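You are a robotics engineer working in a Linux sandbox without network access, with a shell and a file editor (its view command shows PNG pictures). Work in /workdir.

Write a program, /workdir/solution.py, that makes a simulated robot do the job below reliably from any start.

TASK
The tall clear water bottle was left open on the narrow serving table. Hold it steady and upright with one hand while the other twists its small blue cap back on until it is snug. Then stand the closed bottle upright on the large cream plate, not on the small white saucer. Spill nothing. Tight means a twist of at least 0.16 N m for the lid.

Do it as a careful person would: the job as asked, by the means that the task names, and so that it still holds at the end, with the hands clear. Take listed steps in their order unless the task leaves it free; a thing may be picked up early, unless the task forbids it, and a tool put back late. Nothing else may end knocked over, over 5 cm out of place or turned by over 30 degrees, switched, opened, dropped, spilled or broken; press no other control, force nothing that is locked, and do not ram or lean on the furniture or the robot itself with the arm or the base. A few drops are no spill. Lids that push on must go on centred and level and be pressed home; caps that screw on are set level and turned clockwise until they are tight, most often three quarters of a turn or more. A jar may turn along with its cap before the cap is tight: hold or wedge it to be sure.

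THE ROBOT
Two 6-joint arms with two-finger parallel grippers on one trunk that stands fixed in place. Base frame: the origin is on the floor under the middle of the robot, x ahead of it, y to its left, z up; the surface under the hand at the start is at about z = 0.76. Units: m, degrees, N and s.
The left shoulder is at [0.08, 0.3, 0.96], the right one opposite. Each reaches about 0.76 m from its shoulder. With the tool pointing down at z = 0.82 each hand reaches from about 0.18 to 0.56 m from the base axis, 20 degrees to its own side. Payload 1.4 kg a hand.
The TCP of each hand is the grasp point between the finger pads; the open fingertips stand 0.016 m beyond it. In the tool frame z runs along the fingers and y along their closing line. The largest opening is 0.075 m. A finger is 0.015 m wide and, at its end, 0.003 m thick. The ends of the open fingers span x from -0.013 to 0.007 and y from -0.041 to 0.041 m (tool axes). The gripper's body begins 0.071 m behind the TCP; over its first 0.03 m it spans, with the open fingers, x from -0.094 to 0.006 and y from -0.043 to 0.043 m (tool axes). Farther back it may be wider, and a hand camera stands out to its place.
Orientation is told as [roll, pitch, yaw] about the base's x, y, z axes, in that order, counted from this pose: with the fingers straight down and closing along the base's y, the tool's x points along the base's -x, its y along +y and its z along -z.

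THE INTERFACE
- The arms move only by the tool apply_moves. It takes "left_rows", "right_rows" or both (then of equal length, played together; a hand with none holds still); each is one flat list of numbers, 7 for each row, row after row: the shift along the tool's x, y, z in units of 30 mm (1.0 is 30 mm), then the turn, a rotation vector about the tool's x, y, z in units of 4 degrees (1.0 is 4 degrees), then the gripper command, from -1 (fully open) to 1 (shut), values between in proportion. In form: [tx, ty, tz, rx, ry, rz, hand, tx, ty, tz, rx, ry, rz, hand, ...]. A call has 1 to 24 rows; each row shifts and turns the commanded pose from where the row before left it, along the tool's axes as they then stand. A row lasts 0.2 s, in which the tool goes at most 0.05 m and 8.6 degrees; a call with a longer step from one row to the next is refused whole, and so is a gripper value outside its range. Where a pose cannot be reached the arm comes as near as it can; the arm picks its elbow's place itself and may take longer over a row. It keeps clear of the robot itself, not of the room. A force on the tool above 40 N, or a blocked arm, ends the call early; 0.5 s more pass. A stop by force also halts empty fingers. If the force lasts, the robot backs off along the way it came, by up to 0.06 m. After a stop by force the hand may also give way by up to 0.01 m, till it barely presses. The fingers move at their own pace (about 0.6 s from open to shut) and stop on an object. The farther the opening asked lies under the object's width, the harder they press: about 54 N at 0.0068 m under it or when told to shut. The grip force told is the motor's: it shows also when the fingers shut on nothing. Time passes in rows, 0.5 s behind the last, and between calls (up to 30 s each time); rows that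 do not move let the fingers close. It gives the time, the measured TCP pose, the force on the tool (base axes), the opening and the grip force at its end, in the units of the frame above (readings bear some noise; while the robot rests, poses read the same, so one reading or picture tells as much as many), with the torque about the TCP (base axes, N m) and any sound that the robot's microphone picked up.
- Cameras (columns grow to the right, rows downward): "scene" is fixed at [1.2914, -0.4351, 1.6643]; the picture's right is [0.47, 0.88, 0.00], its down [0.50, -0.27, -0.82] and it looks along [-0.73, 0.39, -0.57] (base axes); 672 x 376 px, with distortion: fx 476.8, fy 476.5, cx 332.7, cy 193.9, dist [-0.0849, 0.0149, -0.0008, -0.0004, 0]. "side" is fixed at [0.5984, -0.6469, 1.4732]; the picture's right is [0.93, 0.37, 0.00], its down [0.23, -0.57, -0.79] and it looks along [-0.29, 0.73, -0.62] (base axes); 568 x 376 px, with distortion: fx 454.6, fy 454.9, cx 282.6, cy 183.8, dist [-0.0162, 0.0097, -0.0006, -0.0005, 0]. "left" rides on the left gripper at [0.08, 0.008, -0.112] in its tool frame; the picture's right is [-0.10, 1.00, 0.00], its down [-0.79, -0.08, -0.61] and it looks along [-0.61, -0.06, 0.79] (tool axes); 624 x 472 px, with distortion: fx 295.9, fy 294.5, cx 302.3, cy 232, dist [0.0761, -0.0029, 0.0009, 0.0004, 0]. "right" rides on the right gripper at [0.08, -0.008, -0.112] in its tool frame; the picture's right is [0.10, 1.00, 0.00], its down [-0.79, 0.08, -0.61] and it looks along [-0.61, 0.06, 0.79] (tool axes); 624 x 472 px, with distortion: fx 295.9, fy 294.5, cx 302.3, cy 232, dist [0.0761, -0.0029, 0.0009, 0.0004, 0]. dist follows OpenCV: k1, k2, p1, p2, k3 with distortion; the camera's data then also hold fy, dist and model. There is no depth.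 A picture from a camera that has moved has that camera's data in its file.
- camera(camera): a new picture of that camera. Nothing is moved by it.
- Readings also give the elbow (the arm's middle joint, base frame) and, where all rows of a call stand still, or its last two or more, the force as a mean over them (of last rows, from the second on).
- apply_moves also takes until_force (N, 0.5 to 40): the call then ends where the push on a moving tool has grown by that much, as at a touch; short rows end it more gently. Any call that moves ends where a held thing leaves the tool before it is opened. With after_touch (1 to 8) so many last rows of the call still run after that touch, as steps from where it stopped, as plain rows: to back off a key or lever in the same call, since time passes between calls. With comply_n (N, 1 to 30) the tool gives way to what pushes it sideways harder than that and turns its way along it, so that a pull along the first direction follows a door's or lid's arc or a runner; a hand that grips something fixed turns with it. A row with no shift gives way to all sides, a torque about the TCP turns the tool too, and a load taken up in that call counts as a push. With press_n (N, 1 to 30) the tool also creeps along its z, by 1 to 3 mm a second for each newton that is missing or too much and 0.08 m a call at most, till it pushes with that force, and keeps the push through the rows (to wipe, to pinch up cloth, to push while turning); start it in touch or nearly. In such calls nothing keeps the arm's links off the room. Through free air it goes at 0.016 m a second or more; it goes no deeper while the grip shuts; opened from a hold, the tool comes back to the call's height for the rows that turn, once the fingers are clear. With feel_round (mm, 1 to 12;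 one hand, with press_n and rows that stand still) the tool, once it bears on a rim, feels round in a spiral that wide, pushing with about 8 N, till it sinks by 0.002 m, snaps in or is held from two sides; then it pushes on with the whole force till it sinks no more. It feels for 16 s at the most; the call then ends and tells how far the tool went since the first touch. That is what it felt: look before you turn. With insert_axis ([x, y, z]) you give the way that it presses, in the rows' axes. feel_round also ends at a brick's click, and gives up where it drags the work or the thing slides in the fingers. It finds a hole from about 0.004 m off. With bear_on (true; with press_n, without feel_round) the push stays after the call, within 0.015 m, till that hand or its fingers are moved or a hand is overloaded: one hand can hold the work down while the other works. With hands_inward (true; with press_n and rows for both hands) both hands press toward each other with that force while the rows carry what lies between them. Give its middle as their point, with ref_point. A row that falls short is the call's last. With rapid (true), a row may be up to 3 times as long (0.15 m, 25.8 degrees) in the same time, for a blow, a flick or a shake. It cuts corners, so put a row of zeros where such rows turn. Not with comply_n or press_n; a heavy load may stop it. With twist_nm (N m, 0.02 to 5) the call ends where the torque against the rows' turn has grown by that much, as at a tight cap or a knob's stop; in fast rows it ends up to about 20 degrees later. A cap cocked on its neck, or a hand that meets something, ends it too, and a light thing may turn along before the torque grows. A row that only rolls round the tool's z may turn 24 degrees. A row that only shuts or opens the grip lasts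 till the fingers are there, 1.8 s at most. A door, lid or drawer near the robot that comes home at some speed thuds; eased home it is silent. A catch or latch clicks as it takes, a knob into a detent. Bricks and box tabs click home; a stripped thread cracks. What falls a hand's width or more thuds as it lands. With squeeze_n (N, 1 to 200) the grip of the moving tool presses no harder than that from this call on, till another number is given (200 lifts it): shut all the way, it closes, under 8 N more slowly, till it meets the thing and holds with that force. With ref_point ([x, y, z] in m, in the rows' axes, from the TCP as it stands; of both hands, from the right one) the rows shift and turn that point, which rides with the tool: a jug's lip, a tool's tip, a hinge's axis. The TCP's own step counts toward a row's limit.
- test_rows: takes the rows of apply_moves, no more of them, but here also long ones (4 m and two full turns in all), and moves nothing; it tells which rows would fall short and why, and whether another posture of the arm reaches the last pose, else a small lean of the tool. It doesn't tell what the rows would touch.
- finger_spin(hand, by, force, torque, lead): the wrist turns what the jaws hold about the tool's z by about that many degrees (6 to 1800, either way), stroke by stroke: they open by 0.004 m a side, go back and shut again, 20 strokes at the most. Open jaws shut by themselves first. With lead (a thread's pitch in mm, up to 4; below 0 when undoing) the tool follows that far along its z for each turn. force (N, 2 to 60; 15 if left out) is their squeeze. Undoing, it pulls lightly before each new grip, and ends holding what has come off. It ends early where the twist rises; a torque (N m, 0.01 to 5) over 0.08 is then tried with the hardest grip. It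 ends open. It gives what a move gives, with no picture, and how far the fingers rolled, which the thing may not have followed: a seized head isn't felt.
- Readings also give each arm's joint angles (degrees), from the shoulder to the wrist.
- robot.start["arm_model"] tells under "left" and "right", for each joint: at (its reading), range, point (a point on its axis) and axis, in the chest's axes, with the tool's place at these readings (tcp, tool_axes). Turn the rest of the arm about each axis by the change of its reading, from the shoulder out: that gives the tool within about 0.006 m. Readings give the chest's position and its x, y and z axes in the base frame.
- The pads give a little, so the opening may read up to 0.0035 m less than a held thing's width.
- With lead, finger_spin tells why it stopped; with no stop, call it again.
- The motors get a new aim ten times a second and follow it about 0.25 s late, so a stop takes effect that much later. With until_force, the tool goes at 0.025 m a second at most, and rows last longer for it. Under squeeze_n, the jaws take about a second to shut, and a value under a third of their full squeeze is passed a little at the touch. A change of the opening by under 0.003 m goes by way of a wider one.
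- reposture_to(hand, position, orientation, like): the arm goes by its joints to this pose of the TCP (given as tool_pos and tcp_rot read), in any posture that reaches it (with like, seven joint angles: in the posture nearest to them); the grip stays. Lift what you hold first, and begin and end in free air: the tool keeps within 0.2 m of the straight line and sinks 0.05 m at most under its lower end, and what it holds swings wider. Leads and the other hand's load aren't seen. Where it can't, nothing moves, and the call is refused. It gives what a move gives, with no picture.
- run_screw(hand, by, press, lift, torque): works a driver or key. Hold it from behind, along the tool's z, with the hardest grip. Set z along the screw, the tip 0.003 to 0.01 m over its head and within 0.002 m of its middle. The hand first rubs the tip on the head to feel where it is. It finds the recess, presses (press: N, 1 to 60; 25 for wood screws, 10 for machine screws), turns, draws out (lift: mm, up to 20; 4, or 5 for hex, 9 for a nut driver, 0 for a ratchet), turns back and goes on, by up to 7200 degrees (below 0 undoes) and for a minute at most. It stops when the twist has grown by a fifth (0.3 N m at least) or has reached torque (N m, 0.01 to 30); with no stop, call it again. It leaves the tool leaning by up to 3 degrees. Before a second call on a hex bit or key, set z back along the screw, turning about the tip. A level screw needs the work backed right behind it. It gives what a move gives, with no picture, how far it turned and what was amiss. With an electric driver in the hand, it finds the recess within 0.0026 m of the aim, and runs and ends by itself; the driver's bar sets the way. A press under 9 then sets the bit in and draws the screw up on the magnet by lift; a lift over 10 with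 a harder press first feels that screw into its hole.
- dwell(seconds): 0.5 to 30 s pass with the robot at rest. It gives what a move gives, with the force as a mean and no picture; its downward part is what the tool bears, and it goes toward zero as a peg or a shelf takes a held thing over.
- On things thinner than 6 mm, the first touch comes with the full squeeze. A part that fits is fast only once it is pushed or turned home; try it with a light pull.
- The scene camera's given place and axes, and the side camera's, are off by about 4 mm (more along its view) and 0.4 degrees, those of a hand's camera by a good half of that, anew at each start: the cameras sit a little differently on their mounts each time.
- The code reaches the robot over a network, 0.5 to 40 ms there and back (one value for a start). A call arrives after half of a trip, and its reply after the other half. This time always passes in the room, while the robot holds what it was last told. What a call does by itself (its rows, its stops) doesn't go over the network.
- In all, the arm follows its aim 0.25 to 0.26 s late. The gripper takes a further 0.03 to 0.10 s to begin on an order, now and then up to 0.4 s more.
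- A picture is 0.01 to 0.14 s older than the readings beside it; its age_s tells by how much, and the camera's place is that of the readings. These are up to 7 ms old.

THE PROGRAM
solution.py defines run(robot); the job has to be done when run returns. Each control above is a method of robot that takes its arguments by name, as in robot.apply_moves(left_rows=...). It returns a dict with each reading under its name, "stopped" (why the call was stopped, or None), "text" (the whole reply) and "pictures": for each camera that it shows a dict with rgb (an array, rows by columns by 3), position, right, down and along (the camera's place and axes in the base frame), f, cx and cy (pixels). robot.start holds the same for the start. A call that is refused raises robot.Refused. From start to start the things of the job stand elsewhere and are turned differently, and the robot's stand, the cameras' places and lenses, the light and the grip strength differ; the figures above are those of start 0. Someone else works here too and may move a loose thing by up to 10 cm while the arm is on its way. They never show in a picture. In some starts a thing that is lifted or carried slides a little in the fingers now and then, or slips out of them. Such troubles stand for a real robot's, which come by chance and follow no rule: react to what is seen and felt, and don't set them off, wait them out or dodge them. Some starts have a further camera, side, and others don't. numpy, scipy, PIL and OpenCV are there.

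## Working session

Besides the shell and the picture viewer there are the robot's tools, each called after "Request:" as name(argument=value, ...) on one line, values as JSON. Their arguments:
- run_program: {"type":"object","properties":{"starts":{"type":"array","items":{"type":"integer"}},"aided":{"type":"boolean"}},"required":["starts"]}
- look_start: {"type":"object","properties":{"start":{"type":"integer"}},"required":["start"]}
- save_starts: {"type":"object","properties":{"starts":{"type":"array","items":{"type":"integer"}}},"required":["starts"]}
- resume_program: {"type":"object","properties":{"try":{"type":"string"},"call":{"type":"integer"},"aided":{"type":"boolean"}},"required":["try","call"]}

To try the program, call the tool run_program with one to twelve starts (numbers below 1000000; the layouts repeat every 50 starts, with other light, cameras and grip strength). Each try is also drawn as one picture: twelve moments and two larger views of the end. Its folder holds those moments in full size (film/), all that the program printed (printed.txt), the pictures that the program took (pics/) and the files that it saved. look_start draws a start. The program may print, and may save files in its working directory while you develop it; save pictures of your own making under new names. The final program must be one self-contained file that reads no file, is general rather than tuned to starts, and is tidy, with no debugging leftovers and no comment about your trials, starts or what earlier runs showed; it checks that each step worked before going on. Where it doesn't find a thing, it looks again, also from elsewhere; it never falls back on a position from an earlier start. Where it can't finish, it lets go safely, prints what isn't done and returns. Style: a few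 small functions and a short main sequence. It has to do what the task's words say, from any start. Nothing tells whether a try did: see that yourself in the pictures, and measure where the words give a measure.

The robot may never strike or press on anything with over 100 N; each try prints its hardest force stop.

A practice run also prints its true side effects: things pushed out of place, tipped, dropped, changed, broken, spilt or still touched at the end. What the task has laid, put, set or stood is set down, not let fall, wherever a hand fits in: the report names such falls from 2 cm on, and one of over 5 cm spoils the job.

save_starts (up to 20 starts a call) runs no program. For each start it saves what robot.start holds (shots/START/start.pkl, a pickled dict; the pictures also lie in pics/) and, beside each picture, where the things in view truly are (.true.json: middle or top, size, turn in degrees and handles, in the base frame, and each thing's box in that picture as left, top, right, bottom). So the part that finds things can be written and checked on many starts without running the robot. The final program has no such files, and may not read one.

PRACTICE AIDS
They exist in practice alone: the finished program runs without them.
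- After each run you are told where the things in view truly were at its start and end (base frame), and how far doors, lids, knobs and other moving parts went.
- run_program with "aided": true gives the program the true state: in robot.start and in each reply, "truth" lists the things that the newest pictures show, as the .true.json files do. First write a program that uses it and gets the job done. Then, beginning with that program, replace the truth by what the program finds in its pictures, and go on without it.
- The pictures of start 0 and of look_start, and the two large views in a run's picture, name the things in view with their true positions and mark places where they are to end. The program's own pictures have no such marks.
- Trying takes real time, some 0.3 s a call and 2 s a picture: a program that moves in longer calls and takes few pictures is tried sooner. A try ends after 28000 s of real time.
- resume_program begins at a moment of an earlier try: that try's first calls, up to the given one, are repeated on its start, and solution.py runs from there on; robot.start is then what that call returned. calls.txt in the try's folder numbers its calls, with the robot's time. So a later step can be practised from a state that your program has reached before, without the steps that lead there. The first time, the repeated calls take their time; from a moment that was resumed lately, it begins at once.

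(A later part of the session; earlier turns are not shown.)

```bash
cd /workdir/dev; cat p3_job.py; cat dbg.py; cat build.sh final.sh
```

```text
# ---------------------------------------------------------------- finding

STATIONS = [("right", 45, 62), ("right", 10, 70), ("right", -25, 72), ("left", -45, 60), ("left", 0, 72),
            ("left", 45, 84), ("left", 90, 84), ("left", 20, 62), ("left", -25, 84),
            ("right", -45, 62), ("right", -10, 60), ("right", 25, 84)]


def park(arm, yaw=None, pitch=70):
    """Raise the hand above everything and draw it in; there its reading shows what it is commanded to."""
    if arm.aim[2] < 1.02:
        arm.move(arm.aim + 0.03 * UP, arm.aim_rot, speed=0.08)
        arm.move(at_height(arm.aim, 1.05), facing(yaw_of(arm.aim_rot), min(65, pitch_of(arm.aim_rot) + 25)))
    yaw = {"left": 0, "right": -20}[arm.name] if yaw is None else yaw
    arm.move(arm.polar(0.25, yaw, 1.08), facing(yaw, pitch), speed=0.24)
    if np.linalg.norm(arm.aim - arm.pos) > 0.009 or np.linalg.norm(angles(arm.aim_rot @ arm.rot.T)) > 2:
        note('RESYNC',arm.name,mm(arm.aim-arm.pos),show=True) #D
        arm.aim, arm.aim_rot = arm.pos, arm.rot
        arm.move(arm.goal)


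def survey(arms, things):
    """Look over the table with the given arms, from one station after another, until the things are found."""
    views = fixed_views(arms[0].robot)
    stations = [(arm, yaw, pitch) for name, yaw, pitch in STATIONS for arm in arms if arm.name == name]
    for count, (arm, yaw, pitch) in enumerate(stations, 1):
        park(arm, yaw, pitch)
        views.append(arm.look())
        if count >= 2 * len(arms) + 1:
            places = [locate(views, thing) for thing in things]
            if all(place is not None for place in places):
                for arm in arms:
                    park(arm)
                return places
    raise Trouble("not everything was found on the table")


def table_spots(bottle, cap, plate):
    """Free places that must be on the table, since they lie between things that stand on it."""
    shares = np.linspace(0, 1, 16)
    ends = [plate + 0.06 * heading(yaw) for yaw in range(0, 360, 45)]
    spots = [(1 - a) * (bottle + b * (cap - bottle)) + a * end for a in shares for b in shares[:12:2] for end in ends]
    return [spot for spot in np.unique(np.round(spots, 2), axis=0) if apart(spot, plate) > 0.16]


def best_spot(spots, cost, allowed=lambda spot: True):
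    spot = next((spot for spot in sorted(spots, key=cost) if allowed(spot)), None)
    if spot is None:
        raise Trouble("no free place is within reach")
    return spot


# ---------------------------------------------------------------- the bottle

GRIP_HEIGHT, GRIP_PITCH, STAND_OFF = 0.089, 17, 0.11
BOTTLE_HEIGHT, BOTTLE_WEIGHT, PLATE_FLOOR = 0.213, 4.4, TABLE + 0.007


def side_yaws(arm, foot, back):
    """The headings, best first, for holding a bottle at this place with room before the trunk to come from so far back."""
    grip = at_height(foot, TABLE + GRIP_HEIGHT)
    for offset in (0, 15, -15, 30, -30, 45, -45, 60, -60):
        yaw = arm.bearing(foot) + offset
        way, rot = heading(yaw), facing(yaw, GRIP_PITCH)
        heel = grip - (back + 0.12) * way
        if apart(heel, arm.base) > 0.19 and (heel[0] > 0.215 or abs(heel[1]) > 0.3) and all(
                arm.reaches(p, rot) for p in (grip + 0.05 * UP + 0.015 * way, grip - back * way, grip - back * way + 0.04 * UP)):
            yield yaw


def side_yaw(arm, foot, back):
    return next(side_yaws(arm, foot, back), None)


def side_grip(pose, yaw, back):
    """The tool pose that is square to the bottle and so far short of holding it."""
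    tilt = Rotation.align_vectors(axis_of(pose), UP)[0].as_matrix()
    return pose[:3] + tilt @ (GRIP_HEIGHT * UP - back * heading(yaw)), tilt @ facing(yaw, GRIP_PITCH)


def holds_bottle(arm):
    """Whether the fingers are on the bottle's body, about where they first gripped it."""
    return arm.grip > 0 and 0.057 < arm.gap < 0.068 and arm.grip_height < arm.first_height + 0.02


def face_bottle(arm, foot):
    """Hold the hand high before the bottle, following it if it stands elsewhere. Returns its foot and the heading to it."""
    for _ in range(3):
        yaws = list(side_yaws(arm, foot, STAND_OFF))[:3]
        if not yaws:
            raise Trouble("the bottle is out of reach")
        yaw = yaws[arm.missed_grips % len(yaws)]
        arm.move(at_height(foot - 1.3 * STAND_OFF * heading(yaw), 1.02), facing(yaw, 55))
        seen = locate([arm.look()] + fixed_views(arm.robot), bottle_from_afar, near=foot)
        note('hover',arm.name,seen if seen is None else mm(seen-foot),SPY.tr(),show=bool(seen is None or apart(seen,foot)>.045)) #D
        if seen is None or apart(seen, foot) < 0.045:
            return foot, yaw
        foot = seen
    raise Trouble("the bottle is not where it was seen")


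def take_bottle(arm, place):
    """Close in on the bottle from the side, steering by the hand's camera, and grip it. Returns where it was seen from afar."""
    arm.fingers(-1)
    foot, yaw = face_bottle(arm, place)
    arm.missed_grips += 1
    arm.move(at_height(foot - 1.15 * STAND_OFF * heading(yaw), TABLE + GRIP_HEIGHT + 0.04), facing(yaw, GRIP_PITCH + 5))
    pose, score = fit(arm.look(), bottle_close, np.r_[foot, 0, 0], 0.05, 0.05, 0.045, 7, count=5000)
    note('first',score,mm(pose[:3]-foot),np.degrees(pose[3:]).round(1),SPY.tr()) #D
    for back in (0.085, 0.055, 0.055, 0.055):
        if score < 0.5:
            break
        arm.reach(*side_grip(pose, yaw, back), speed=0.08)
        before, (pose, score) = pose, fit(arm.look(), bottle_close, pose, 0.015, 0.02, 0.015, 4)
        note('close',score,mm(pose[:3]-foot),np.degrees(pose[3:]).round(1),SPY.tr()) #D
        if back < 0.06 and score >= 0.5 and abs((pose - before)[:3] @ heading(yaw + 90)) < 0.002:
            arm.reach(*side_grip(pose, yaw, 0.03), speed=0.05)
            arm.reach(*side_grip(pose, yaw, 0), speed=0.05)
            note('before',SPY.tr()) #D
            arm.fingers(1, squeeze_n=40)
            arm.first_height = arm.grip_height = arm.pos[2] - TABLE
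            note('grip',arm.gap*1e3,mm(arm.pos),SPY.tr()) #D
            if holds_bottle(arm):
                arm.missed_grips = 0
                return foot
            break
    let_go(arm)
    raise Trouble("the bottle was not gripped")


def let_go(arm):
    """Stand the bottle if it hangs, open the hand and draw it back."""
    if arm.load:
        set_down(arm)
    arm.fingers(-1)
    arm.move(arm.aim - 0.075 * heading(yaw_of(arm.aim_rot)) + 0.005 * UP, arm.aim_rot, speed=0.06)


def watch_grip(arm):
    """See by its label whether the bottle has slid down in the fingers, and note how high it is held now."""
    if arm.gap < 0.057:
        return
    axis, slid = arm.rot @ facing(0, GRIP_PITCH)[2], arm.grip_height - arm.first_height
    guess = np.r_[arm.pos - (GRIP_HEIGHT + slid + 0.019) * axis, axis[:2] / axis[2]]
    pose, score = fit(arm.look(), bottle_close, guess, 0.006, 0.014, 0.027, 5, count=1200)
    seen = (arm.pos - pose[:3]) @ axis_of(pose) - GRIP_HEIGHT
    note('watch',score,m1(seen),m1(slid),'true',m1(arm.pos[2]-arm.first_height-(truth('b')[2]-.1065)),show=bool(score<.5 or seen>slid+.008)) #D
    if score > 0.45 and seen > slid + 0.008:
        arm.grip_height = arm.first_height + seen


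def carry(arm, spot, onto_plate=False):
    """Bring the held bottle to hang low over a spot, in short steps, watching the grip after each."""
    yaw = side_yaw(arm, spot, 0.075)
    if yaw is None:
        raise Trouble("the place for the bottle is out of reach")
    rot, weight, stop = turn((yaw - yaw_of(arm.goal_rot)) * UP) @ arm.goal_rot, BOTTLE_WEIGHT, None
    for _ in range(40):
        height, gap = TABLE + arm.grip_height + (0.04 if onto_plate else 0.025), arm.gap
        length, degrees, along = arm.arc(at_height(arm.goal, height), arm.goal_rot, at_height(spot, height), rot)
        hanging = arm.load and arm.goal[2] > height - 0.001
        if hanging and length < 0.001:
            return
        share = 1 / np.ceil(max(length / 0.045, degrees / 12)) if hanging else 0
        stop = arm.bear([along(0), along(share)] if stop else [along(share)], weight)
        note('carry',round(share,2),weight,mm(arm.pos-arm.goal),'lag',mm(arm.aim-arm.pos),arm.gap*1e3,SPY.tr()) #D
        if arm.pos[2] > height + 0.022 or arm.gap < gap - 0.004:
            catch_slip(arm, *along(share / 2), on_rim=onto_plate and 0.04 < apart(arm.pos, spot) < 0.14)
        elif not stop:
            weight = np.clip(weight + 40 * (height - 0.005 - arm.pos[2]), 3.8, 5.8)
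            watch_grip(arm)
    raise Trouble("the bottle did not get to its place")


def spot_on_plate(arm, plate):
    """The place nearest to the plate's middle at which the arm can stand the bottle."""
    spots = [plate] + [plate + radius * heading(yaw) for radius in (0.012, 0.025) for yaw in range(0, 360, 45)]
    return best_spot(spots, lambda spot: apart(spot, plate), lambda spot: side_yaw(arm, spot, 0.075) is not None)


def catch_slip(arm, pos, rot, on_rim):
    """The bottle has slid down and stands near a pose. Give it up for a new grip, unless it is safer to keep hold."""
    arm.slips += 1
    if arm.gap < 0.018:
        arm.bear([(arm.pos + 0.02 * UP, arm.rot)], 0)
    else:
        unload(arm, at_height(pos, arm.pos[2] - 0.005), rot)
    arm.grip_height = arm.pos[2] - TABLE
    note('SLID',mm(arm.grip_height-arm.first_height),arm.gap*1e3,SPY.tr(),show=True) #D
    if arm.gap < 0.018 or (arm.slips < 5 and not on_rim and side_yaw(arm, pos, STAND_OFF) is not None):
        raise Trouble("the bottle slipped in the hand")


def unload(arm, pos, rot):
    """Go down to a pose, and lower still until the bottle stands and no longer pulls the hand down."""
    for _ in range(4):
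        if not arm.bear([(pos, rot)], 0) and arm.pos[2] > pos[2]:
            return
        pos = at_height(pos, min(pos[2], arm.pos[2] - 0.005))


def set_down(arm, level=TABLE):
    """Stand the bottle on what is under it."""
    unload(arm, at_height(arm.goal, level + arm.grip_height - 0.003), arm.goal_rot)
    arm.grip_height = arm.pos[2] - level
    note('set down',mm(arm.pos-arm.goal),mm(arm.grip_height-arm.first_height),arm.gap*1e3,SPY.tr()) #D


# ---------------------------------------------------------------- the cap

PINCH, FINGERTIP = np.array([-0.002, 0, 0.008]), np.array([0.007, 0, 0.016])
SEAT_DEPTH, RING_DEPTH, OVER_BOTTLE, TIGHT = 0.0065, 0.014, 0.27, 0.42


def steepest(arm, point, flattest=42):
    """The steepest pitch at which the hand reaches a point."""
    return next((pitch for pitch in range(90, flattest, -4) if arm.reaches(point, facing(arm.bearing(point), pitch), 2)), flattest)


def pinch(foot, rot, clearance):
    """Where the tool is when its pads are beside a cap and its tips so far above the cap's lower rim."""
    return at_height(foot - rot @ PINCH, foot[2] + clearance - (rot @ FINGERTIP)[2])


def holds_cap(arm):
    return arm.grip > 0 and 0.026 < arm.gap < 0.036


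def find_cap(arm, guess, window):
    """The foot of the lying cap. As it lies level on the table, it also tells how the arm misreads height and slant."""
    pose, score = fit(arm.look(), cap_lying, np.r_[guess, 0, 0], window, window, min(window, 0.04), 6, int(1500 + 70000 * window))
    note('cap',score,mm(pose[:3]-guess),np.degrees(pose[3:]).round(1),round(pitch_of(arm.rot)),SPY.tr()) #D
    if score < 0.62:
        raise Trouble("the cap is not where it was seen")
    arm.table, arm.slant = pose[2], pose[3:] @ heading(arm.bearing(pose))[:2]
    return pose[:3]


def point_at_cap(arm, foot, distance, bottle):
    """Point the hand at the cap from a distance, at the steepest pitch that also serves over the bottle."""
    yaw, beyond = arm.bearing(foot), bottle + 0.015 * heading(arm.bearing(bottle))
    points = foot + 0.015 * (UP + heading(yaw)), foot + 0.06 * UP, at_height(beyond, foot[2] + OVER_BOTTLE - 0.003)
    arm.pitch = min(steepest(arm, point) for point in points)
    rot = facing(yaw, arm.pitch)
    arm.move(foot - distance * rot[:, 2], rot)


def seek_cap(arm, place, bottle):
    """Look for the cap at its place, then short of it and beyond it. Returns its foot."""
    arm.fingers(-1)
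    for ahead in (0, -0.08, 0.06):
        guess = place + ahead * heading(arm.bearing(place))
        point_at_cap(arm, guess, 0.14, bottle)
        with suppress(Trouble):
            return find_cap(arm, guess, 0.08)
    raise Trouble("the cap is not found near its place")


def take_cap(arm, foot, bottle):
    """Come down on the cap, steering by the hand's camera; pinch and lift it."""
    point_at_cap(arm, foot, 0.08, bottle)
    note('cap hover',arm.pitch) #D
    foot, rot = find_cap(arm, foot, 0.04), arm.goal_rot
    for clearance in (0.027, 0.016, 0.016, 0.016):
        arm.reach(pinch(foot, rot, clearance), speed=0.1)
        before, foot = foot, find_cap(arm, foot, 0.02)
        if clearance < 0.02 and np.linalg.norm(foot - before) < 0.005:
            break
    arm.reach(pinch(foot, rot, 0.003), speed=0.04)
    arm.glide(arm.aim - 0.006 * UP, arm.aim_rot, speed=0.02)
    note('cap low',mm(arm.pos-pinch(foot, rot, 0)),SPY.tr()) #D
    arm.picked_at = arm.aim, arm.aim_rot
    arm.fingers(1, squeeze_n=20)
    note('cap grip',arm.gap*1e3,SPY.tr()) #D
    arm.move(arm.goal + 0.04 * UP, speed=0.06)
    if not holds_cap(arm):
        raise Trouble("the cap was not gripped")


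def put_cap_back(arm):
    """Lay the held cap down where it was picked up."""
    pos, rot = arm.picked_at
    arm.move(at_height(pos, arm.table + OVER_BOTTLE), rot)
    arm.reach(pos + 0.04 * UP)
    arm.move(pos, speed=0.03)
    arm.fingers(-1)


def find_cap_in_hand(arm, view):
    """The middle of the held cap's lower rim, in the tool's axes."""
    guess = arm.pos - pinch(np.zeros(3), arm.rot, 0.004)
    pose, score = fit(view, cap_held, np.r_[guess, 0, 0], 0.004, 0.006, 0.007)
    note('in hand',score,m1(pose[:3]-guess),SPY.tr()) #D
    if score < 0.4 or not holds_cap(arm):
        raise Trouble("the cap slipped in the hand")
    return arm.rot.T @ (pose[:3] - arm.pos)


def find_mouth(view, thing, guess, sideways, up):
    pose, score = fit(view, thing, np.r_[guess, 0, 0], sideways, sideways, up, count=int(600 + 100000 * sideways))
    note(thing.__name__,score,m1(pose[:3]-guess)) #D
    if score < 0.5:
        raise Trouble("the bottle's neck is not where it should be")
    return pose[:3]


def find_neck(arm, bottle):
    """Hold the cap high over the bottle, at one place after another, until the neck is in view. Returns the mouth."""
    rot, guess = facing(yaw := arm.bearing(bottle), arm.pitch), at_height(bottle, arm.table + BOTTLE_HEIGHT)
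    for shift in [0] + [0.035 * heading(yaw + angle) for angle in (0, -90, 90, 180)]:
        arm.move(at_height(bottle - rot @ PINCH + shift, arm.table + OVER_BOTTLE), rot)
        pose, score = fit(arm.look(), neck_open, np.r_[guess, 0, 0], 0.04, 0.04, 0.016, count=5000)
        note('neck',score,m1(pose[:3]-guess),mm(arm.pos-arm.goal),SPY.tr(),show=bool(score<.7)) #D
        if score > 0.55:
< truncated lines 315-391 >
...+ 2)[1:]
    return arm.play([(centre + turn(s * degrees * UP) @ (arm.aim - centre) - s * sink * UP, turn(s * degrees * UP) @ arm.aim_rot)
                     for s in shares], **options)


def stroke(arm, mouth, end):
    """Turn the held cap clockwise up to a heading and let go of it. Returns the angle and the twist that stopped it."""
    begin = yaw_of(arm.rot)
    resisted = swing(arm, mouth, min(end - yaw_of(arm.aim_rot), 0), 0.002, twist_nm=0.22)
    ms=[arm.moment[2]] #D
    for _ in range(12 if resisted else 0):
        if arm.moment[2] < TIGHT and yaw_of(arm.aim_rot) > end - 5:
            swing(arm, mouth, -2)
            ms.append(arm.moment[2]) #D
    result = begin - yaw_of(arm.rot), arm.moment[2] if resisted else 0.0
    note('stroke',bool(resisted),result[0],fmt(ms,2),arm.gap*1e3,SPY.tr(),show=bool(result[1]>=TIGHT)) #D
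    arm.glide(arm.pos, arm.rot)
    arm.fingers(-0.4)
    return result


def regrip(arm, mouth, yaw, pitch):
    """Turn the open hand back to a heading, above the other hand; centre it on the cap and pinch. Returns the mouth."""
    arm.glide(pinch(mouth, rot := facing(yaw_of(arm.rot), pitch), 0.004), rot, speed=0.06)
    swing(arm, mouth, yaw - yaw_of(rot))
    rot = facing(yaw, pitch)
    for window in (0.018, 0.014, 0.008, 0.008):
        mouth = find_mouth(arm.look(), neck_capped, mouth, window, window)
        if np.linalg.norm(pinch(mouth, rot, -0.005) - arm.pos) < 0.002:
            break
        arm.reach(pinch(mouth, rot, -0.005), rot, speed=0.04)
    arm.fingers(1, squeeze_n=35)
    if not holds_cap(arm):
        raise Trouble("the cap was not gripped again")
    return arm.pos - pinch(np.zeros(3), arm.rot, -0.005)


# ---------------------------------------------------------------- the job

class Job:
    """The steps of the job, and what is known of its state."""

    def __init__(self, robot):
        self.robot, self.left, self.right = robot, Arm(robot, "left"), Arm(robot, "right")
        self.cap = self.plate = self.spots = self.mouth = self.stood = None
        self.turned, self.cap_tried, self.tight, self.done = 0.0, False, False, False

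    def next_step(self):
        if self.stood is not None:
            return self.check_plate
        if not holds_bottle(self.left):
            return self.hold_bottle
        if self.tight:
            return self.stand_on_plate
        if self.mouth is not None:
            return self.tighten_cap
        return self.put_cap_on if holds_cap(self.right) else self.fetch_cap

    def work_spot(self, bottle, allowed=lambda spot: True):
        """The place for the bottle at which the right hand turns best and still has room to pick up the cap."""
        left, right = self.left, self.right

        def room(spot):
            return (spot - right.base) @ heading(right.bearing(self.cap) + 90)

        def cost(spot):
            return (max(apart(spot, right.base), 0.36) + 0.1 * abs(apart(spot, left.base) - 0.5)
                    + 3 * max(0.14 - room(spot), 0) + 0.04 * (spot is not bottle))

        handy = [spot for spot in self.spots if 0.37 < apart(spot, left.base) < 0.64]
        return best_spot(handy + [bottle], cost, lambda spot: room(spot) > 0.1 and allowed(spot)
                         and (spot is bottle or side_yaw(left, spot, STAND_OFF) is not None))

    def look_round(self):
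        """Find the things that the job still needs. Returns the bottle's place."""
        arms = [self.right, self.left]
        for arm in arms:
            park(arm)
        if self.mouth is not None or holds_cap(self.right):
            bottle, self.plate = survey(arms, [bottle_from_afar, plate_lying])
        else:
            bottle, self.cap, self.plate = survey(arms, [bottle_from_afar, cap_lying, plate_lying])
            self.spots = table_spots(bottle, self.cap, self.plate)
        note('survey',mm((bottle-truth('b'))[:2]),mm((self.cap-truth('c'))[:2]),mm((self.plate-truth('p'))[:2])) #D
        return bottle

    def hold_bottle(self):
        """Get the bottle into the left hand; the right hand first passes it along if it stands out of reach."""
        left, right = self.left, self.right
        if left.grip > 0:
            bottle = at_height(left.goal, TABLE)
            if self.tight and apart(bottle, self.plate) < 0.04:
                return self.release()
            let_go(left)
        else:
            bottle = self.look_round()
        if side_yaw(left, bottle, STAND_OFF) is None and not holds_cap(right):
            spot = self.work_spot(bottle, lambda spot: spot is not bottle and side_yaw(right, spot, 0.075) is not None)
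            bottle = take_bottle(right, bottle)
            try:
                carry(right, spot + at_height(right.goal - bottle, 0))
            finally:
                let_go(right)
            park(right)
            bottle = spot
        take_bottle(left, bottle)

    def fetch_cap(self):
        """Bring the bottle to where it is out of the right hand's way and pick up the cap."""
        left, right, bottle = self.left, self.right, at_height(self.left.goal, TABLE)
        if self.cap_tried:
            self.cap, self.cap_tried = survey([right], [cap_lying])[0], False
        spot = self.work_spot(bottle)
        if apart(spot, bottle) > 0.015:
            carry(left, spot)
            return set_down(left)
        self.cap_tried = True
        foot = seek_cap(right, self.cap, bottle)
        if apart(foot, self.cap) > 0.04:
            self.cap, self.cap_tried = at_height(foot, TABLE), False
            note('cap elsewhere',mm((self.cap-truth('c'))[:2]),show=True) #D
            return park(right)
        take_cap(right, foot, bottle)

    def put_cap_on(self):
        """Lift the cap straight up, bring it across to the bottle and seat it."""
        right = self.right
        above = at_height(right.aim, right.table + OVER_BOTTLE)
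        right.move(above, facing(right.bearing(above), min(right.pitch, steepest(right, above, 26))))
        self.mouth, self.turned = seat_cap(right, find_neck(right, self.left.pos)), 0.0

    def tighten_cap(self):
        """Turn the seated cap stroke by stroke until the wrist feels that it is tight."""
        right, left_yaw = self.right, yaw_of(self.left.rot)
        ends = {pitch: stroke_ends(right, self.mouth, pitch, left_yaw) for pitch in range(90, 41, -6)}
        pitch = max(ends, key=lambda pitch: min(ends[pitch][0] - ends[pitch][1], 110) * (90 + pitch))
        note('ranges',pitch,np.round(ends[pitch]),left_yaw) #D
        if holds_cap(right):
            self.turned += stroke(right, self.mouth, stroke_ends(right, self.mouth, right.pitch, left_yaw)[1])[0]
        else:
            rot = facing(right.bearing(self.mouth), pitch)
            right.reach(pinch(self.mouth, rot, 0.04), rot)
            self.mouth = find_mouth(right.look(), neck_capped, self.mouth, 0.02, 0.015)
        while self.turned < 720:
            self.mouth = regrip(right, self.mouth, ends[pitch][0], pitch)
            angle, twist = stroke(right, self.mouth, ends[pitch][1])
            self.turned += max(angle, 10)
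            if twist >= TIGHT and self.turned > 170:
                print(f"The cap is tight after {self.turned:.0f} degrees, with {twist:.2f} N m at the wrist.")
                self.tight = True
                return park(right)
        raise Trouble("the cap does not get tight")

    def stand_on_plate(self):
        """Carry the bottle until it is seen to hang over the middle of the plate, and set it down."""
        left = self.left
        for _ in range(4):
            plate = locate(fixed_views(self.robot), plate_lying, self.plate, hidden=0.4)
            note('plate',plate if plate is None else mm((plate-truth('p'))[:2]),mm((truth('b')-truth('p'))[:2]),SPY.tr()) #D
            self.plate = self.plate if plate is None else plate
            spot = spot_on_plate(left, self.plate)
            if apart(left.goal, spot) < 0.015:
                break
            carry(left, spot, onto_plate=True)
        set_down(left, PLATE_FLOOR)
        self.release()

    def release(self):
        """Let go of the bottle on the plate and see that it stays standing."""
        left = self.left
        height = PLATE_FLOOR + left.first_height
        foot = at_height(left.pos, height - GRIP_HEIGHT)
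        let_go(left)
        left.move(at_height(left.goal, height + 0.01))
        pose, score = fit(left.look(), bottle_close, np.r_[foot, 0, 0], 0.025, 0.025, 0.025, 7, count=4000)
        note('end',score,np.degrees(pose[3:]).round(1),mm((truth('b')-truth('p'))[:2]),SPY.tr(),show=True) #D
        if score < 0.5:
            raise Trouble("the bottle is not seen standing on the plate")
        self.stood = at_height(pose, TABLE)

    def check_plate(self):
        """With the hands clear, see that the plate is still under the bottle."""
        park(self.left)
        plate = locate(fixed_views(self.robot), plate_lying, self.plate, hidden=0.4)
        self.plate = survey([self.left], [plate_lying])[0] if plate is None else plate
        bottle, self.stood = self.stood, None
        note('check',plate is None,mm((self.plate-truth('p'))[:2]),mm((bottle-truth('b'))[:2]),mm((bottle-self.plate)[:2]),show=True) #D
        if apart(bottle, self.plate) > 0.06:
            raise Trouble("the plate is not under the bottle")
        self.done = True

    def back_off(self):
        """After a step has failed, put down a bottle that still hangs and bring the right hand clear."""
        left, right = self.left, self.right
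        if left.load:
            let_go(left)
            park(left)
        if self.mouth is not None and not self.tight:
            right.fingers(-0.4)
        if holds_cap(right):
            right.move(right.aim + 0.03 * UP, right.aim_rot, speed=0.06)
        else:
            park(right)

    def leave(self):
        """Let go of whatever is still held and bring both hands clear."""
        if self.left.grip > 0:
            let_go(self.left)
        park(self.left)
        if holds_cap(self.right):
            attempt(lambda: put_cap_back(self.right))
        park(self.right)


def attempt(step):
    """Run a step and tell whether it worked."""
    try:
        step()
    except Exception as trouble:
        print("Trouble:", trouble)
        if not isinstance(trouble,Trouble): traceback.print_exc(file=sys.stdout) #D
        note('TROUBLE',trouble,SPY.tr()) #D
        return False
    return True


def run(robot):
    job, troubles = Job(robot), 0
    for _ in range(60):
        if not attempt(job.next_step()):
            troubles += 1
            attempt(job.back_off)
        if job.done or troubles == 16:
            break
    attempt(job.leave)
    fixed_views(robot);note('time',SPY.last['time'],show=True) #D
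    if job.done:
        print("Done: the closed bottle stands on the plate.")
    else:
        print("Not done: standing the bottle on the plate" + ("." if job.tight else ", and tightening its cap."))


# ======== development wrapper (not part of the final program)
import pickle, sys, traceback
def fmt(v,n=3): return np.array2string(np.asarray(v,float),precision=n,suppress_small=True,floatmode='fixed',separator=',',max_line_width=200).replace(' ','')
SPY=None
class Spy:
    def __init__(s,robot):
        s.robot=robot; s.start=robot.start; s.Refused=robot.Refused; s.log=[]; s.T={}; s.last=robot.start; s.n=0; s.calls=[]
        s.take(robot.start)
    def take(s,r):
        for t in r.get('truth') or []: s.T[t['name']]=t
    def who(s):
        f=sys._getframe(2);n=[]
        while f and len(n)<8:
            n.append(f.f_code.co_name);f=f.f_back
        return [x for x in n if x not in('look','play','glide','move','reach','fingers','call','<listcomp>','<genexpr>','<lambda>','fixed_views')][0]
    def __getattr__(s,name):
        def call(*a,**k):
            r=getattr(s.robot,name)(*a,**k); s.take(r); s.n+=1; who=s.who()
            if name=='camera':
                r2=dict(r);r2['reply']={x:y for x,y in s.last.items() if x not in('pictures','arm_model')};r2['T']=dict(s.T);r2['n']=s.n
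                s.log.append((who,k['camera'],r2))
            else:
                s.last=r; s.calls.append((s.n,who,name,k,{x:y for x,y in r.items() if x not in('pictures','text')}))
                t=[l for l in r['text'].split('\n') if not l.startswith(('left','right','chest','time','head','stops so','stopped in'))]
                t+=[l[:40] for l in r['text'].split('\n') if 'out of reach' in l]
                if r['stopped'] and 'torque grew' not in r['stopped']: t.append(r['stopped'][:70])
                if t: note('TEXT',who,[x[:60] for x in t],show=True)
            return r
        return call
    def tr(s):
        return ' '.join(f"{k}{mm(s.T[n]['centre'])}t{s.T[n].get('tilt')}"+(f"y{s.T[n].get('yaw'):.0f}" if k=='C' else '') for k,n in(('B','water bottle'),('C','lid')) if n in s.T)
LOGF=open('notes.txt','w',buffering=1)
def note(*a,show=False):
  for f in [LOGF]+[sys.stdout]*show:
    print(f"[{SPY.n} p{len(SPY.log)-1}]",*[fmt(x) if isinstance(x,np.ndarray) else (round(float(x),2) if isinstance(x,(float,np.floating)) else x) for x in a],file=f)
def truth(name): return np.array(SPY.T.get({'b':'water bottle','c':'lid','p':'side plate'}[name],{'centre':[0,0,0]})['centre'])
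def mm(v): return fmt(np.asarray(v)*1e3,0).replace('.','')
def m1(v): return fmt(np.asarray(v)*1e3,1)
real_run=run
def run(robot):
    global SPY
    SPY=Spy(robot)
    try: real_run(SPY)
    except Exception: traceback.print_exc(file=sys.stdout)
    finally:
        pickle.dump(SPY.log,open('log.pkl','wb')); pickle.dump((SPY.calls,{k:v for k,v in robot.start.items() if k!='pictures'}),open('calls.pkl','wb'))
#!/bin/sh
cd /workdir/dev; cat p0_head.py p1_arm.py p2_see.py p3_job.py $1 dbg.py > ../solution.py; python -c "import ast;ast.parse(open('/workdir/solution.py').read())"
#!/bin/sh
cd /workdir/dev; cat p0_head.py p1_arm.py p2_see.py p3_job.py | grep -v '#D$' > ../solution.py
python - <<'P'
import ast,builtins,re
src=open('/workdir/solution.py').read(); t=ast.parse(src)
names=[n for n in ast.walk(t) if isinstance(n,ast.Name)]
stored={n.id for n in names if isinstance(n.ctx,ast.Store)}|{n.name for n in ast.walk(t) if isinstance(n,(ast.FunctionDef,ast.ClassDef,ast.ExceptHandler))}|{a.arg for a in ast.walk(t) if isinstance(a,ast.arg)}|{(a.asname or a.name) for a in ast.walk(t) if isinstance(a,ast.alias)}
print('undefined',{n.id for n in names if isinstance(n.ctx,ast.Load)}-stored-set(dir(builtins)))
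print('used once',[s for s in stored if s and len(re.findall(r'\b'+s+r'\b',src))==1])
for f in ast.walk(t):
    if isinstance(f,ast.FunctionDef):
        N=[n for n in ast.walk(f) if isinstance(n,ast.Name)]
        u=({n.id for n in N if isinstance(n.ctx,ast.Store)}|{a.arg for a in f.args.args})-{n.id for n in N if isinstance(n.ctx,ast.Load)}-{'_','self'}
        if u: print('unused in',f.name,u)
print(len(src.splitlines()),'lines; longest',max(map(len,src.splitlines())))
P
```

```bash
cd /workdir/dev; sed -n 305,400p p3_job.py
```

```text
def find_neck(arm, bottle):
    """Hold the cap high over the bottle, at one place after another, until the neck is in view. Returns the mouth."""
    rot, guess = facing(yaw := arm.bearing(bottle), arm.pitch), at_height(bottle, arm.table + BOTTLE_HEIGHT)
    for shift in [0] + [0.035 * heading(yaw + angle) for angle in (0, -90, 90, 180)]:
        arm.move(at_height(bottle - rot @ PINCH + shift, arm.table + OVER_BOTTLE), rot)
        pose, score = fit(arm.look(), neck_open, np.r_[guess, 0, 0], 0.04, 0.04, 0.016, count=5000)
        note('neck',score,m1(pose[:3]-guess),mm(arm.pos-arm.goal),SPY.tr(),show=bool(score<.7)) #D
        if score > 0.55:
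            return pose[:3]
    raise Trouble("the bottle's neck is not found")


def hover(arm, mouth):
    """Bring the cap down to just over the mouth. Returns where it is held and the pose to command for landing."""
    held = find_cap_in_hand(arm, arm.look())
    for height, window in ((0.028, 0.012), (0.014, 0.006)):
        arm.reach(mouth - arm.goal_rot @ held + height * UP, speed=0.06)
        view = arm.look()
        held, mouth = find_cap_in_hand(arm, view), find_mouth(view, neck_open, mouth, window, 0.7 * window)
    return held, arm.aim + mouth - arm.pos - arm.rot @ held


def land(arm, aim, rim):
    """Come down at a place until the cap is borne, always from the same side so that friction errs alike.
    Returns the height to aim at the next time."""
    top, stalls = aim + 0.012 * UP, 0
    corners = [arm.aim, at_height(arm.aim, top[2]), top + 0.01 * heading(arm.bearing(aim) + 135), top, aim]
    arm.play([(pos, arm.aim_rot) for a, b in zip(corners, corners[1:]) for pos in np.linspace(a, b, 4)[1:]])
    for _ in range(11):
        height = arm.pos[2]
        arm.glide(arm.aim - 0.004 * UP, arm.aim_rot, speed=0.025)
        stalls = stalls + 1 if height - arm.pos[2] < 0.0015 else 0
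        if stalls >= (1 if arm.pos[2] < rim + 0.002 else 2):  # above the known rim, a single stall may be friction
            return arm.aim[2] + 0.004 * (stalls + 1)
    raise Trouble("the cap was lowered and met nothing")


def next_offset(misses):
    """Given the seen offsets (ahead, aside) from the mouth at which the cap stayed on the rim, the likeliest one to fit."""
    grid = np.mgrid[-4:4.1:0.25, -3:3.1:0.25].reshape(2, -1).T / 1000

    def fits(offsets):
        return np.exp(-(np.linalg.norm(grid[:, None] - offsets, axis=2) / 0.0011) ** 4)

    odds = (4 + (((grid - [0.0007, 0]) / [0.0012, 0.0007]) ** 2).sum(1)) ** -3 * np.prod(1 - 0.9 * fits(misses), axis=1)
    return grid[np.argmax(fits(grid) @ odds)]


def seat_cap(arm, mouth):
    """Set the cap down on the mouth again and again, mending its place, until it sinks in. Returns the mouth."""
    held, aim = hover(arm, mouth)
    axes = turn(yaw_of(arm.goal_rot) * UP)[:, :2]
    aim, rim, misses = aim + axes @ [0.002, 0.001] + 0.004 * UP, 0, []
    while len(misses) < 30 and holds_cap(arm):
        height = land(arm, aim, rim)
        cap = arm.pos + arm.rot @ held
        if arm.pos[2] < rim - 0.004:
            note('SEATED after',len(misses),'want',m1(want),SPY.tr(),show=True) #D
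            return find_mouth(arm.look(), neck_capped, cap + SEAT_DEPTH * UP, 0.004, 0.004)
        pose, score = fit(arm.look(), cap_on_rim, np.r_[cap, 0, 0], 0.004, 0.006, 0.007, 9, count=1500)
        note('rest',score,'off',fmt(np.degrees(pose[3:])@axes[:2],1),'true',m1((truth('c')-truth('b'))@axes),'moved',m1(pose[:3]-cap),SPY.tr()) #D
        if score < 0.45:
            raise Trouble("the cap is not seen on the mouth")
        held, rim = arm.rot.T @ (pose[:3] - arm.pos), arm.pos[2]
        misses.append(np.degrees(pose[3:]) / 1000 @ axes[:2] - [RING_DEPTH * arm.slant, 0])
        aim = at_height(aim + axes @ np.clip(next_offset(misses) - misses[-1], -0.007, 0.007), height)
        want=next_offset(misses) #D
    raise Trouble("the cap did not go onto the neck")


def stroke_ends(arm, mouth, pitch, other_yaw):
    """The headings from and to which the hand can turn the cap, with the elbow well bent and clear of the other hand."""
    ends, least, most = [], other_yaw + min(60, 2 * (90 - pitch)), other_yaw + 115
    for step in (5, -5):
        yaw = middle = arm.bearing(mouth)
        while abs(yaw - middle) < 70 and (yaw < most if step > 0 else yaw > least) and arm.reaches(
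                pinch(mouth, rot := facing(yaw + step, pitch), -0.008), rot, [3, 3, 8, 3, 3, 3]):
            yaw += step
        ends.append(yaw)
    return ends


def swing(arm, centre, degrees, sink=0.0, **options):
    """Turn the hand about the upright line through a point."""
    shares = np.linspace(0, 1, int(abs(degrees) / 6.5) + 2)[1:]
    return arm.play([(centre + turn(s * degrees * UP) @ (arm.aim - centre) - s * sink * UP, turn(s * degrees * UP) @ arm.aim_rot)
                     for s in shares], **options)


def stroke(arm, mouth, end):
    """Turn the held cap clockwise up to a heading and let go of it. Returns the angle and the twist that stopped it."""
    begin = yaw_of(arm.rot)
    resisted = swing(arm, mouth, min(end - yaw_of(arm.aim_rot), 0), 0.002, twist_nm=0.22)
    ms=[arm.moment[2]] #D
```

```bash
cd /workdir/dev; mkdir -p bak9; cp p0_head.py p1_arm.py p2_see.py p3_job.py bak9/; for f in t76.py t79.py t80.py t81.py t82.py t84.py lib.py show.py pm.py t58.py t75.py; do echo "== $f"; cat $f; done; ls ../runs | tail -40
```

```text
== t76.py
from lib import *
D=pickle.load(open('watch.pkl','rb'))[int(sys.argv[1])::2]
def est(d,v,thing,count=1500):
    axis=d['rot']@facing(0,17)[2]; gh=.089 if d['run'][:3]>='061' else .095
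    guess=np.r_[d['pos']-.005*d['rot'][:,2]+(.108-gh-.026)*axis,axis[:2]/axis[2]]
    pose,score=fit(v,thing,guess,.006,.014,.03,8,count=count)
    return 1e3*((d['pos']-pose[:3])@axis_of(pose)+.108-gh),score,np.degrees(np.arccos(axis_of(pose)@axis))
def parts(view,poses,blur):
    poses=poses-.108*axis_of(poses)@np.eye(3,5)
    def border(height, blur):
        arc = view.lathe(poses, 0.0315, height, NEAR_ARC)
        return view.match(arc, "light", blur) - view.match(arc, "blue", blur)
    foot = view.match(view.lathe(poses, 0.0315, 0.061, NEAR_ARC), "blue", blur)
    inner = np.minimum(0.8 * border(0.064, blur).clip(0) + 1.2 * border(0.0775, max(blur, 2)).clip(0), 1.6)
    fl=[np.mean([view.match(line,"light",blur,signed=False) for line in view.flanks(poses,*cone)],0) for cone in BODY]
    return fl,foot,inner,-border(.108,blur),poses
def A(view,poses,blur):
    fl,foot,inner,top,_=parts(view,poses,blur)
    return .25*fl[1]+.12*top+np.maximum(.18*fl[0]+.135*foot+.09*inner,.35*fl[2]+.1*top)+.1*fl[2]
def B(view,poses,blur):
    fl,foot,inner,top,_=parts(view,poses,blur)
    return .1*fl[0]+.2*fl[1]+.3*fl[2]+.18*top+.135*foot+.09*inner
def C(view,poses,blur):
    fl,foot,inner,top,p=parts(view,poses,blur)
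    line=view.match(view.lathe(p,.0315,.1095,NEAR_ARC),"blue",blur)
    return .1*fl[0]+.2*fl[1]+.25*fl[2]+.14*top-.1*line+.135*foot+.07*inner
V=[A,B,C]
out=[]
for d in D:
    v=View(d['pic'])
    if d['run'][:3]=='066': d['true']=51.
    row=[d['true']]+[x for f in V for x in est(d,v,f)]
    out.append((d['run'],d['p'],row)); View.edges.cache_clear()
pickle.dump(out,open(f't76_{sys.argv[1]}.pkl','wb'))
== t79.py
from lib import *
def new(view, poses, blur):
    def border(height, blur):
        arc = view.lathe(poses, 0.0315, height, NEAR_ARC)
        return view.match(arc, "light", blur) - view.match(arc, "blue", blur)
    foot, top = (view.match(view.lathe(poses, 0.0315, height, NEAR_ARC), "blue", blur) for height in (0.061, 0.1095))
    inner = np.minimum(0.8 * border(0.064, blur).clip(0) + 1.2 * border(0.0775, max(blur, 2)).clip(0), 1.6)
    fl=[np.mean([view.match(line,"light",blur,signed=False) for line in view.flanks(poses,*cone)],0) for cone in BODY]
    return .1*fl[0]+.2*fl[1]+.25*fl[2]+.135*foot+.07*inner-.14*border(.108,blur)-.1*top
out=[];rng=np.random.default_rng(0)
for r in (runs('064*')+runs('065*')+runs('059*'))[int(sys.argv[1])::2]:
    L=log(r); ii=[i for i,l in enumerate(L) if l[0] in('take_bottle','release')]
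    for i in ii[:3]+ii[-1:]:
        who,cam,rep=L[i]; v=View(rep['pictures'][cam]); b=np.array(rep['T']['water bottle']['centre'])-[0,0,.1065]
        g=np.r_[b+rng.uniform(-.015,.015,3),0,0]
        A=fit(v,bottle_close,g,.05,.05,.045,7,count=4000);B=fit(v,new,g,.05,.05,.045,7,count=4000)
        side=np.cross(UP,unit((b-v.origin)*[1,1,0])); g2=g+np.r_[side*.11*rng.choice([-1,1]),0,0]
        fa=fit(v,bottle_close,g2,.03,.05,.045,7,count=1500)[1];fb=fit(v,new,g2,.03,.05,.045,7,count=1500)[1]
        pa,pb=[p[:3]+.089*axis_of(p) for p in(A[0],B[0])];d=pb-pa
        row=[A[1],B[1],fa,fb,1e3*d@side,1e3*d@np.cross(side,UP),1e3*d[2],np.degrees(np.linalg.norm(A[0][3:]-B[0][3:]))];out.append(row)
        if np.linalg.norm(d)>.004 or B[1]<.65: print(r,i,who,fmt(row,2),fmt((pa-b-.089*UP)*1e3,0),flush=True)
        View.edges.cache_clear()
pickle.dump(out,open(f't79_{sys.argv[1]}.pkl','wb'))
== t80.py
from t75 import *
D=[]
for r in runs('06[1457]*')+runs('056*')+runs('057*')+runs('046_start153')+runs('047_start274'):
    if not os.path.exists(f'/workdir/runs/{r}/log.pkl'): continue
    L=log(r); k=0
    hv=[i for i,l in enumerate(L) if l[0]=='hover']; st=[i for i,l in enumerate(L) if l[0]=='seat_cap']; rg=[i for i,l in enumerate(L) if l[0] in('regrip',)];tc=[i for i,l in enumerate(L) if l[0] in('tighten_cap',)]
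    if not st: continue
    sel=[(i,'hover') for i in hv[:1]+hv[-1:]]+[(i,'rest') for i in (st[:-1] if r=='061_start449' else st[:-1][-1:])]+[(st[-1],'seated')]+[(i,'regrip') for i in rg[:1]+rg[-1:]+tc]
    for i,kind in sel:
        who,cam,rep=L[i]; q=rep['reply']
        if 'lid' not in rep['T']: continue
        R=Rotation.from_euler('xyz',q[cam+'_tcp_rot'],degrees=True).as_matrix()@TOOL_DOWN
        D.append(dict(run=r,p=i,kind=kind,pic=rep['pictures'][cam],pos=np.array(q[cam+'_tool_pos']),rot=R,tilt=rep['T']['lid'].get('tilt')))
for n,kind in [(n,'rest') for n in (126,134,142,150,156,159,172,191,211,233,251,260)]+[(271,'seated')]+[(n,'bare') for n in (277,288,308,334,337)]:
    pic,pos,R=from_png('066_start3603',f'{n}_right'); D.append(dict(run='066_start3603',p=n,kind=kind,pic=pic,pos=pos,rot=R,tilt=-1))
for d in D: d['pic']['rgb']=d['pic']['rgb'][:330,:480].copy()
print(len(D)); pickle.dump(D,open('caps.pkl','wb'))
== t81.py
from lib import *
D=[d for d in pickle.load(open('caps.pkl','rb')) if d['kind'] in('hover','rest','seated')][int(sys.argv[1])::2]
PINCH, FINGERTIP = np.array([-0.002, 0, 0.009]), np.array([0.007, 0, 0.016])
def pinch(foot, rot, clearance): return at_height(foot - rot @ PINCH, foot[2] + clearance - (rot @ FINGERTIP)[2])
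out=[]
for d in D:
    v=View(d['pic']); guess=d['pos']-pinch(np.zeros(3),d['rot'],.004)
    pose,score=fit(v,cap_lying,np.r_[guess,0,0],.004,.006,.007,25,count=1500)
    ax=turn(yaw_of(d['rot'])*UP)[:2,:2]; l=np.degrees(np.arctan(pose[3:]@ax))
    out.append((d['run'],d['p'],d['kind'],pitch_of(d['rot']),d['tilt'],score,*l,pose)); View.edges.cache_clear()
pickle.dump(out,open(f't81_{sys.argv[1]}.pkl','wb'))
== t82.py
from lib import *
O=sorted(pickle.load(open('t81_0.pkl','rb'))+pickle.load(open('t81_1.pkl','rb')),key=lambda x:x[:2])
for kind in('hover','rest','seated'):
    o=np.array([x[3:8] for x in O if x[2]==kind and 0<=x[4]<8]); print(kind,len(o),'score',fmt(np.percentile(o[:,2],[0,3,10,50]),2),'ahead',fmt(np.percentile(o[:,3],[0,3,10,50,90,97,100]),0),'aside',fmt(np.percentile(o[:,4],[0,3,10,50,90,97,100]),0))
for x in O:
    if x[4]<0 or x[4]>=8 or abs(x[6])>10 or x[5]<.55: print(*x[:3],fmt(x[3:8],2))
== t84.py
from lib import *
import re
D=pickle.load(open('caps.pkl','rb')); seen=set(); ims=[];lab=[]
for d in D:
    if d['kind']=='hover' and d['run'] not in seen and d['run'][:3]>='061':
        seen.add(d['run']); N=open(f"../runs/{d['run']}/notes.txt").read()
        C,S=pickle.load(open(f"/workdir/runs/{d['run']}/calls.pkl",'rb'))
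        n=int(re.findall(r'\[(\d+) p\d+\] cap low',N)[-1]); c={x[0]:x[4] for x in C}
        went=(np.array(c[n]['right_tool_pos'])-c[n-1]['right_tool_pos'])*1e3; w2=(np.array(c[n+1]['right_tool_pos'])-c[n]['right_tool_pos'])*1e3
        low=re.findall(r'cap low (\S+)',N)[-1]
        ims.append((255*(d['pic']['rgb'][135:255,225:385,::-1]/255)**.6).astype(np.uint8)); lab.append(f"{d['run'][1:3]}_{d['run'][9:]} p{pitch_of(d['rot']):.0f} {went[2]:.1f} F{c[n]['right_wrist_force'][2]:.0f}")
        print(d['run'],round(pitch_of(d['rot'])),'went',fmt(went,1),'closing',fmt(w2,1),'F',c[n-1]['right_wrist_force'],c[n]['right_wrist_force'],low,'tilt',d['tilt'])
mont(ims,'o.png',8,240,lab)
== lib.py
import os
os.environ['OMP_NUM_THREADS']=os.environ['OPENBLAS_NUM_THREADS']='1'
import sys,pickle,glob,time; sys.path.insert(0,'/workdir/dev')
for f in ('p0_head','p1_arm','p2_see'): exec(compile(open(f'/workdir/dev/{f}.py').read(),f,'exec'))
from mont import mont
import geo
def fmt(v,n=3): return np.array2string(np.asarray(v,float),precision=n,suppress_small=True,floatmode='fixed',separator=',',max_line_width=200).replace(' ','')
class Rec(View):
    def match(s,c,*a,**k):
        s.curves.append(c); return View.match(s,c,*a,**k)
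def curves(view,thing,pose):
    r=Rec(view.lens); r.curves=[]; thing(r,pose[None],1); return r.curves
def draw(view,items,box=None,S=2,gamma=.65,rad=1.5):
    im=cv2.resize(view.lens['rgb'][:,:,::-1].copy(),None,fx=S,fy=S,interpolation=cv2.INTER_CUBIC)
    im=(255*(im/255)**gamma).astype(np.uint8)
    for cs,col in items:
      for c in cs:
        for z in c.ravel():
            if abs(z)<5000: cv2.circle(im,(int(((z.real+.5)*S-.5)*16),int(((z.imag+.5)*S-.5)*16)),int(rad*16),col,-1,cv2.LINE_AA,4)
    if box is not None:
        P=300*S;im=cv2.copyMakeBorder(im,P,P,P,P,0);b=[int(np.clip(x,-290,900))*S+P for x in box];im=im[b[1]:b[3],b[0]:b[2]]
    return im
def around(view,p,w,h=None):
    z=view.lathe(np.r_[p[:3],0,0][None],0,0,[0])[0,0];h=h or w;return (z.real-w,z.imag-h,z.real+w,z.imag+h)
def log(run): return pickle.load(open(glob.glob(f'/workdir/runs/{run}')[0]+'/log.pkl','rb'))
def runs(pat): return sorted((r.split('/')[-1] for r in glob.glob(f'/workdir/runs/{pat}')),key=lambda r:(r[:3],int(r.split('start')[1])))
NAME={'b':'water bottle','c':'lid','p':'side plate'}
== show.py
import sys,pickle; sys.path.insert(0,'/workdir/dev')
from mont import mont
run=sys.argv[1]; cols=int(sys.argv[2]); w=int(sys.argv[3]); sel=sys.argv[4:]
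L=pickle.load(open(f'{run}/log.pkl','rb'))
idx=[i for i in range(len(L)) if not sel or str(i) in sel or L[i][0] in sel]
print([(i,L[i][0],L[i][1]) for i in range(len(L))])
mont([L[i][2]['pictures'][L[i][1]]['rgb'][:,:,::-1].copy() for i in idx],'/workdir/dev/o.png',cols,w,[f'{i} {L[i][0]} {L[i][1]}' for i in idx])
== pm.py
import sys,glob,cv2,numpy as np; sys.path.insert(0,'/workdir/dev')
from mont import mont
run=sys.argv[1]; cols=int(sys.argv[2]); w=int(sys.argv[3]); a,b=int(sys.argv[4]),int(sys.argv[5]); cam=sys.argv[6]
box=eval(sys.argv[7]) if len(sys.argv)>7 else None
F=[f for f in sorted(glob.glob(f'/workdir/runs/{run}/pics/*_{cam}.png')) if a<=int(f.split('/')[-1][:3])<=b]
ims=[cv2.imread(f) for f in F]
if box: ims=[im[box[1]:box[3],box[0]:box[2]] for im in ims]
mont([(255*(im/255)**.65).astype(np.uint8) for im in ims],'/workdir/dev/o.png',cols,w,[f.split('/')[-1][:-4] for f in F]);print(len(F))
== t58.py
from lib import *
import sys
run=sys.argv[1]; a,b=int(sys.argv[2]),int(sys.argv[3])
C,S=pickle.load(open(f'/workdir/runs/{run}/calls.pkl','rb'))
aim=np.array(S['right_tool_pos']); R=Rotation.from_euler('xyz',S['right_tcp_rot'],degrees=True).as_matrix()@TOOL_DOWN
prev=np.array(S["right_tool_pos"])
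for n,who,name,k,r in C:
    rows=np.array(k.get('right_rows',[])).reshape(-1,7)
    d=np.zeros(3)
    for row in rows:
        d=d+R@row[:3]*.03; R=R@turn(row[3:6]*4)
    if a<=n<=b:
        T={t['name']:t for t in r.get('truth') or []}
        print(n,who,len(rows),'cmd',fmt(d*1e3,1),'went',fmt((np.array(r['right_tool_pos'])-prev)*1e3,1),'pos',r['right_tool_pos'],'F',r['right_wrist_force'],'J',r['right_joint angles'],r['stopped'])
    prev=np.array(r['right_tool_pos'])
== t75.py
from lib import *
import json
def from_png(run,name):
    cam=name.split('_')[1]; j=json.load(open(f'/workdir/runs/{run}/pics/{name}.json')); j['rgb']=cv2.imread(f'/workdir/runs/{run}/pics/{name}.png')[:,:,::-1].copy()
    s=1 if cam=='left' else -1
    M=Rotation.from_matrix(np.array([[-.1*s,1,0],[-.79,-.08*s,-.61],[-.61,-.06*s,.79]])).as_matrix()
    R=Rotation.from_matrix(np.array([j['right'],j['down'],j['along']]).T@M).as_matrix()
    return j,np.array(j['position'])-R@[.08,.008*s,-.112],R
if __name__=='__main__':
    D=pickle.load(open('watch.pkl','rb'))
    D=[d for d in D if not d['run'].startswith('066')]
    for n in (357,361,365,369,374,378,382,386,390):
        pic,pos,R=from_png('066_start3213',f'{n}_left')
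        D.append(dict(run='066_start3213',p=n,pic=pic,pos=pos,rot=R,true=43.,seen=0,slid=0,score=0,gap=.06,tilt=0,cam='left'))
    pickle.dump(D,open('watch.pkl','wb'))
062_start99
063_start1101
064_start1101
064_start149
064_start199
064_start206
064_start403
064_start424
064_start435
064_start440
064_start463
064_start478
064_start96
064_start99
065_start1101
065_start199
065_start259
065_start268
065_start272
065_start403
065_start424
065_start437
065_start441
065_start463
065_start478
065_start96
066_start3024
066_start3149
066_start3213
066_start3346
066_start3428
066_start3501
066_start3603
066_start3707
066_start3815
066_start3931
066_start4038
066_start4142
067_start3213
067_start3603
```

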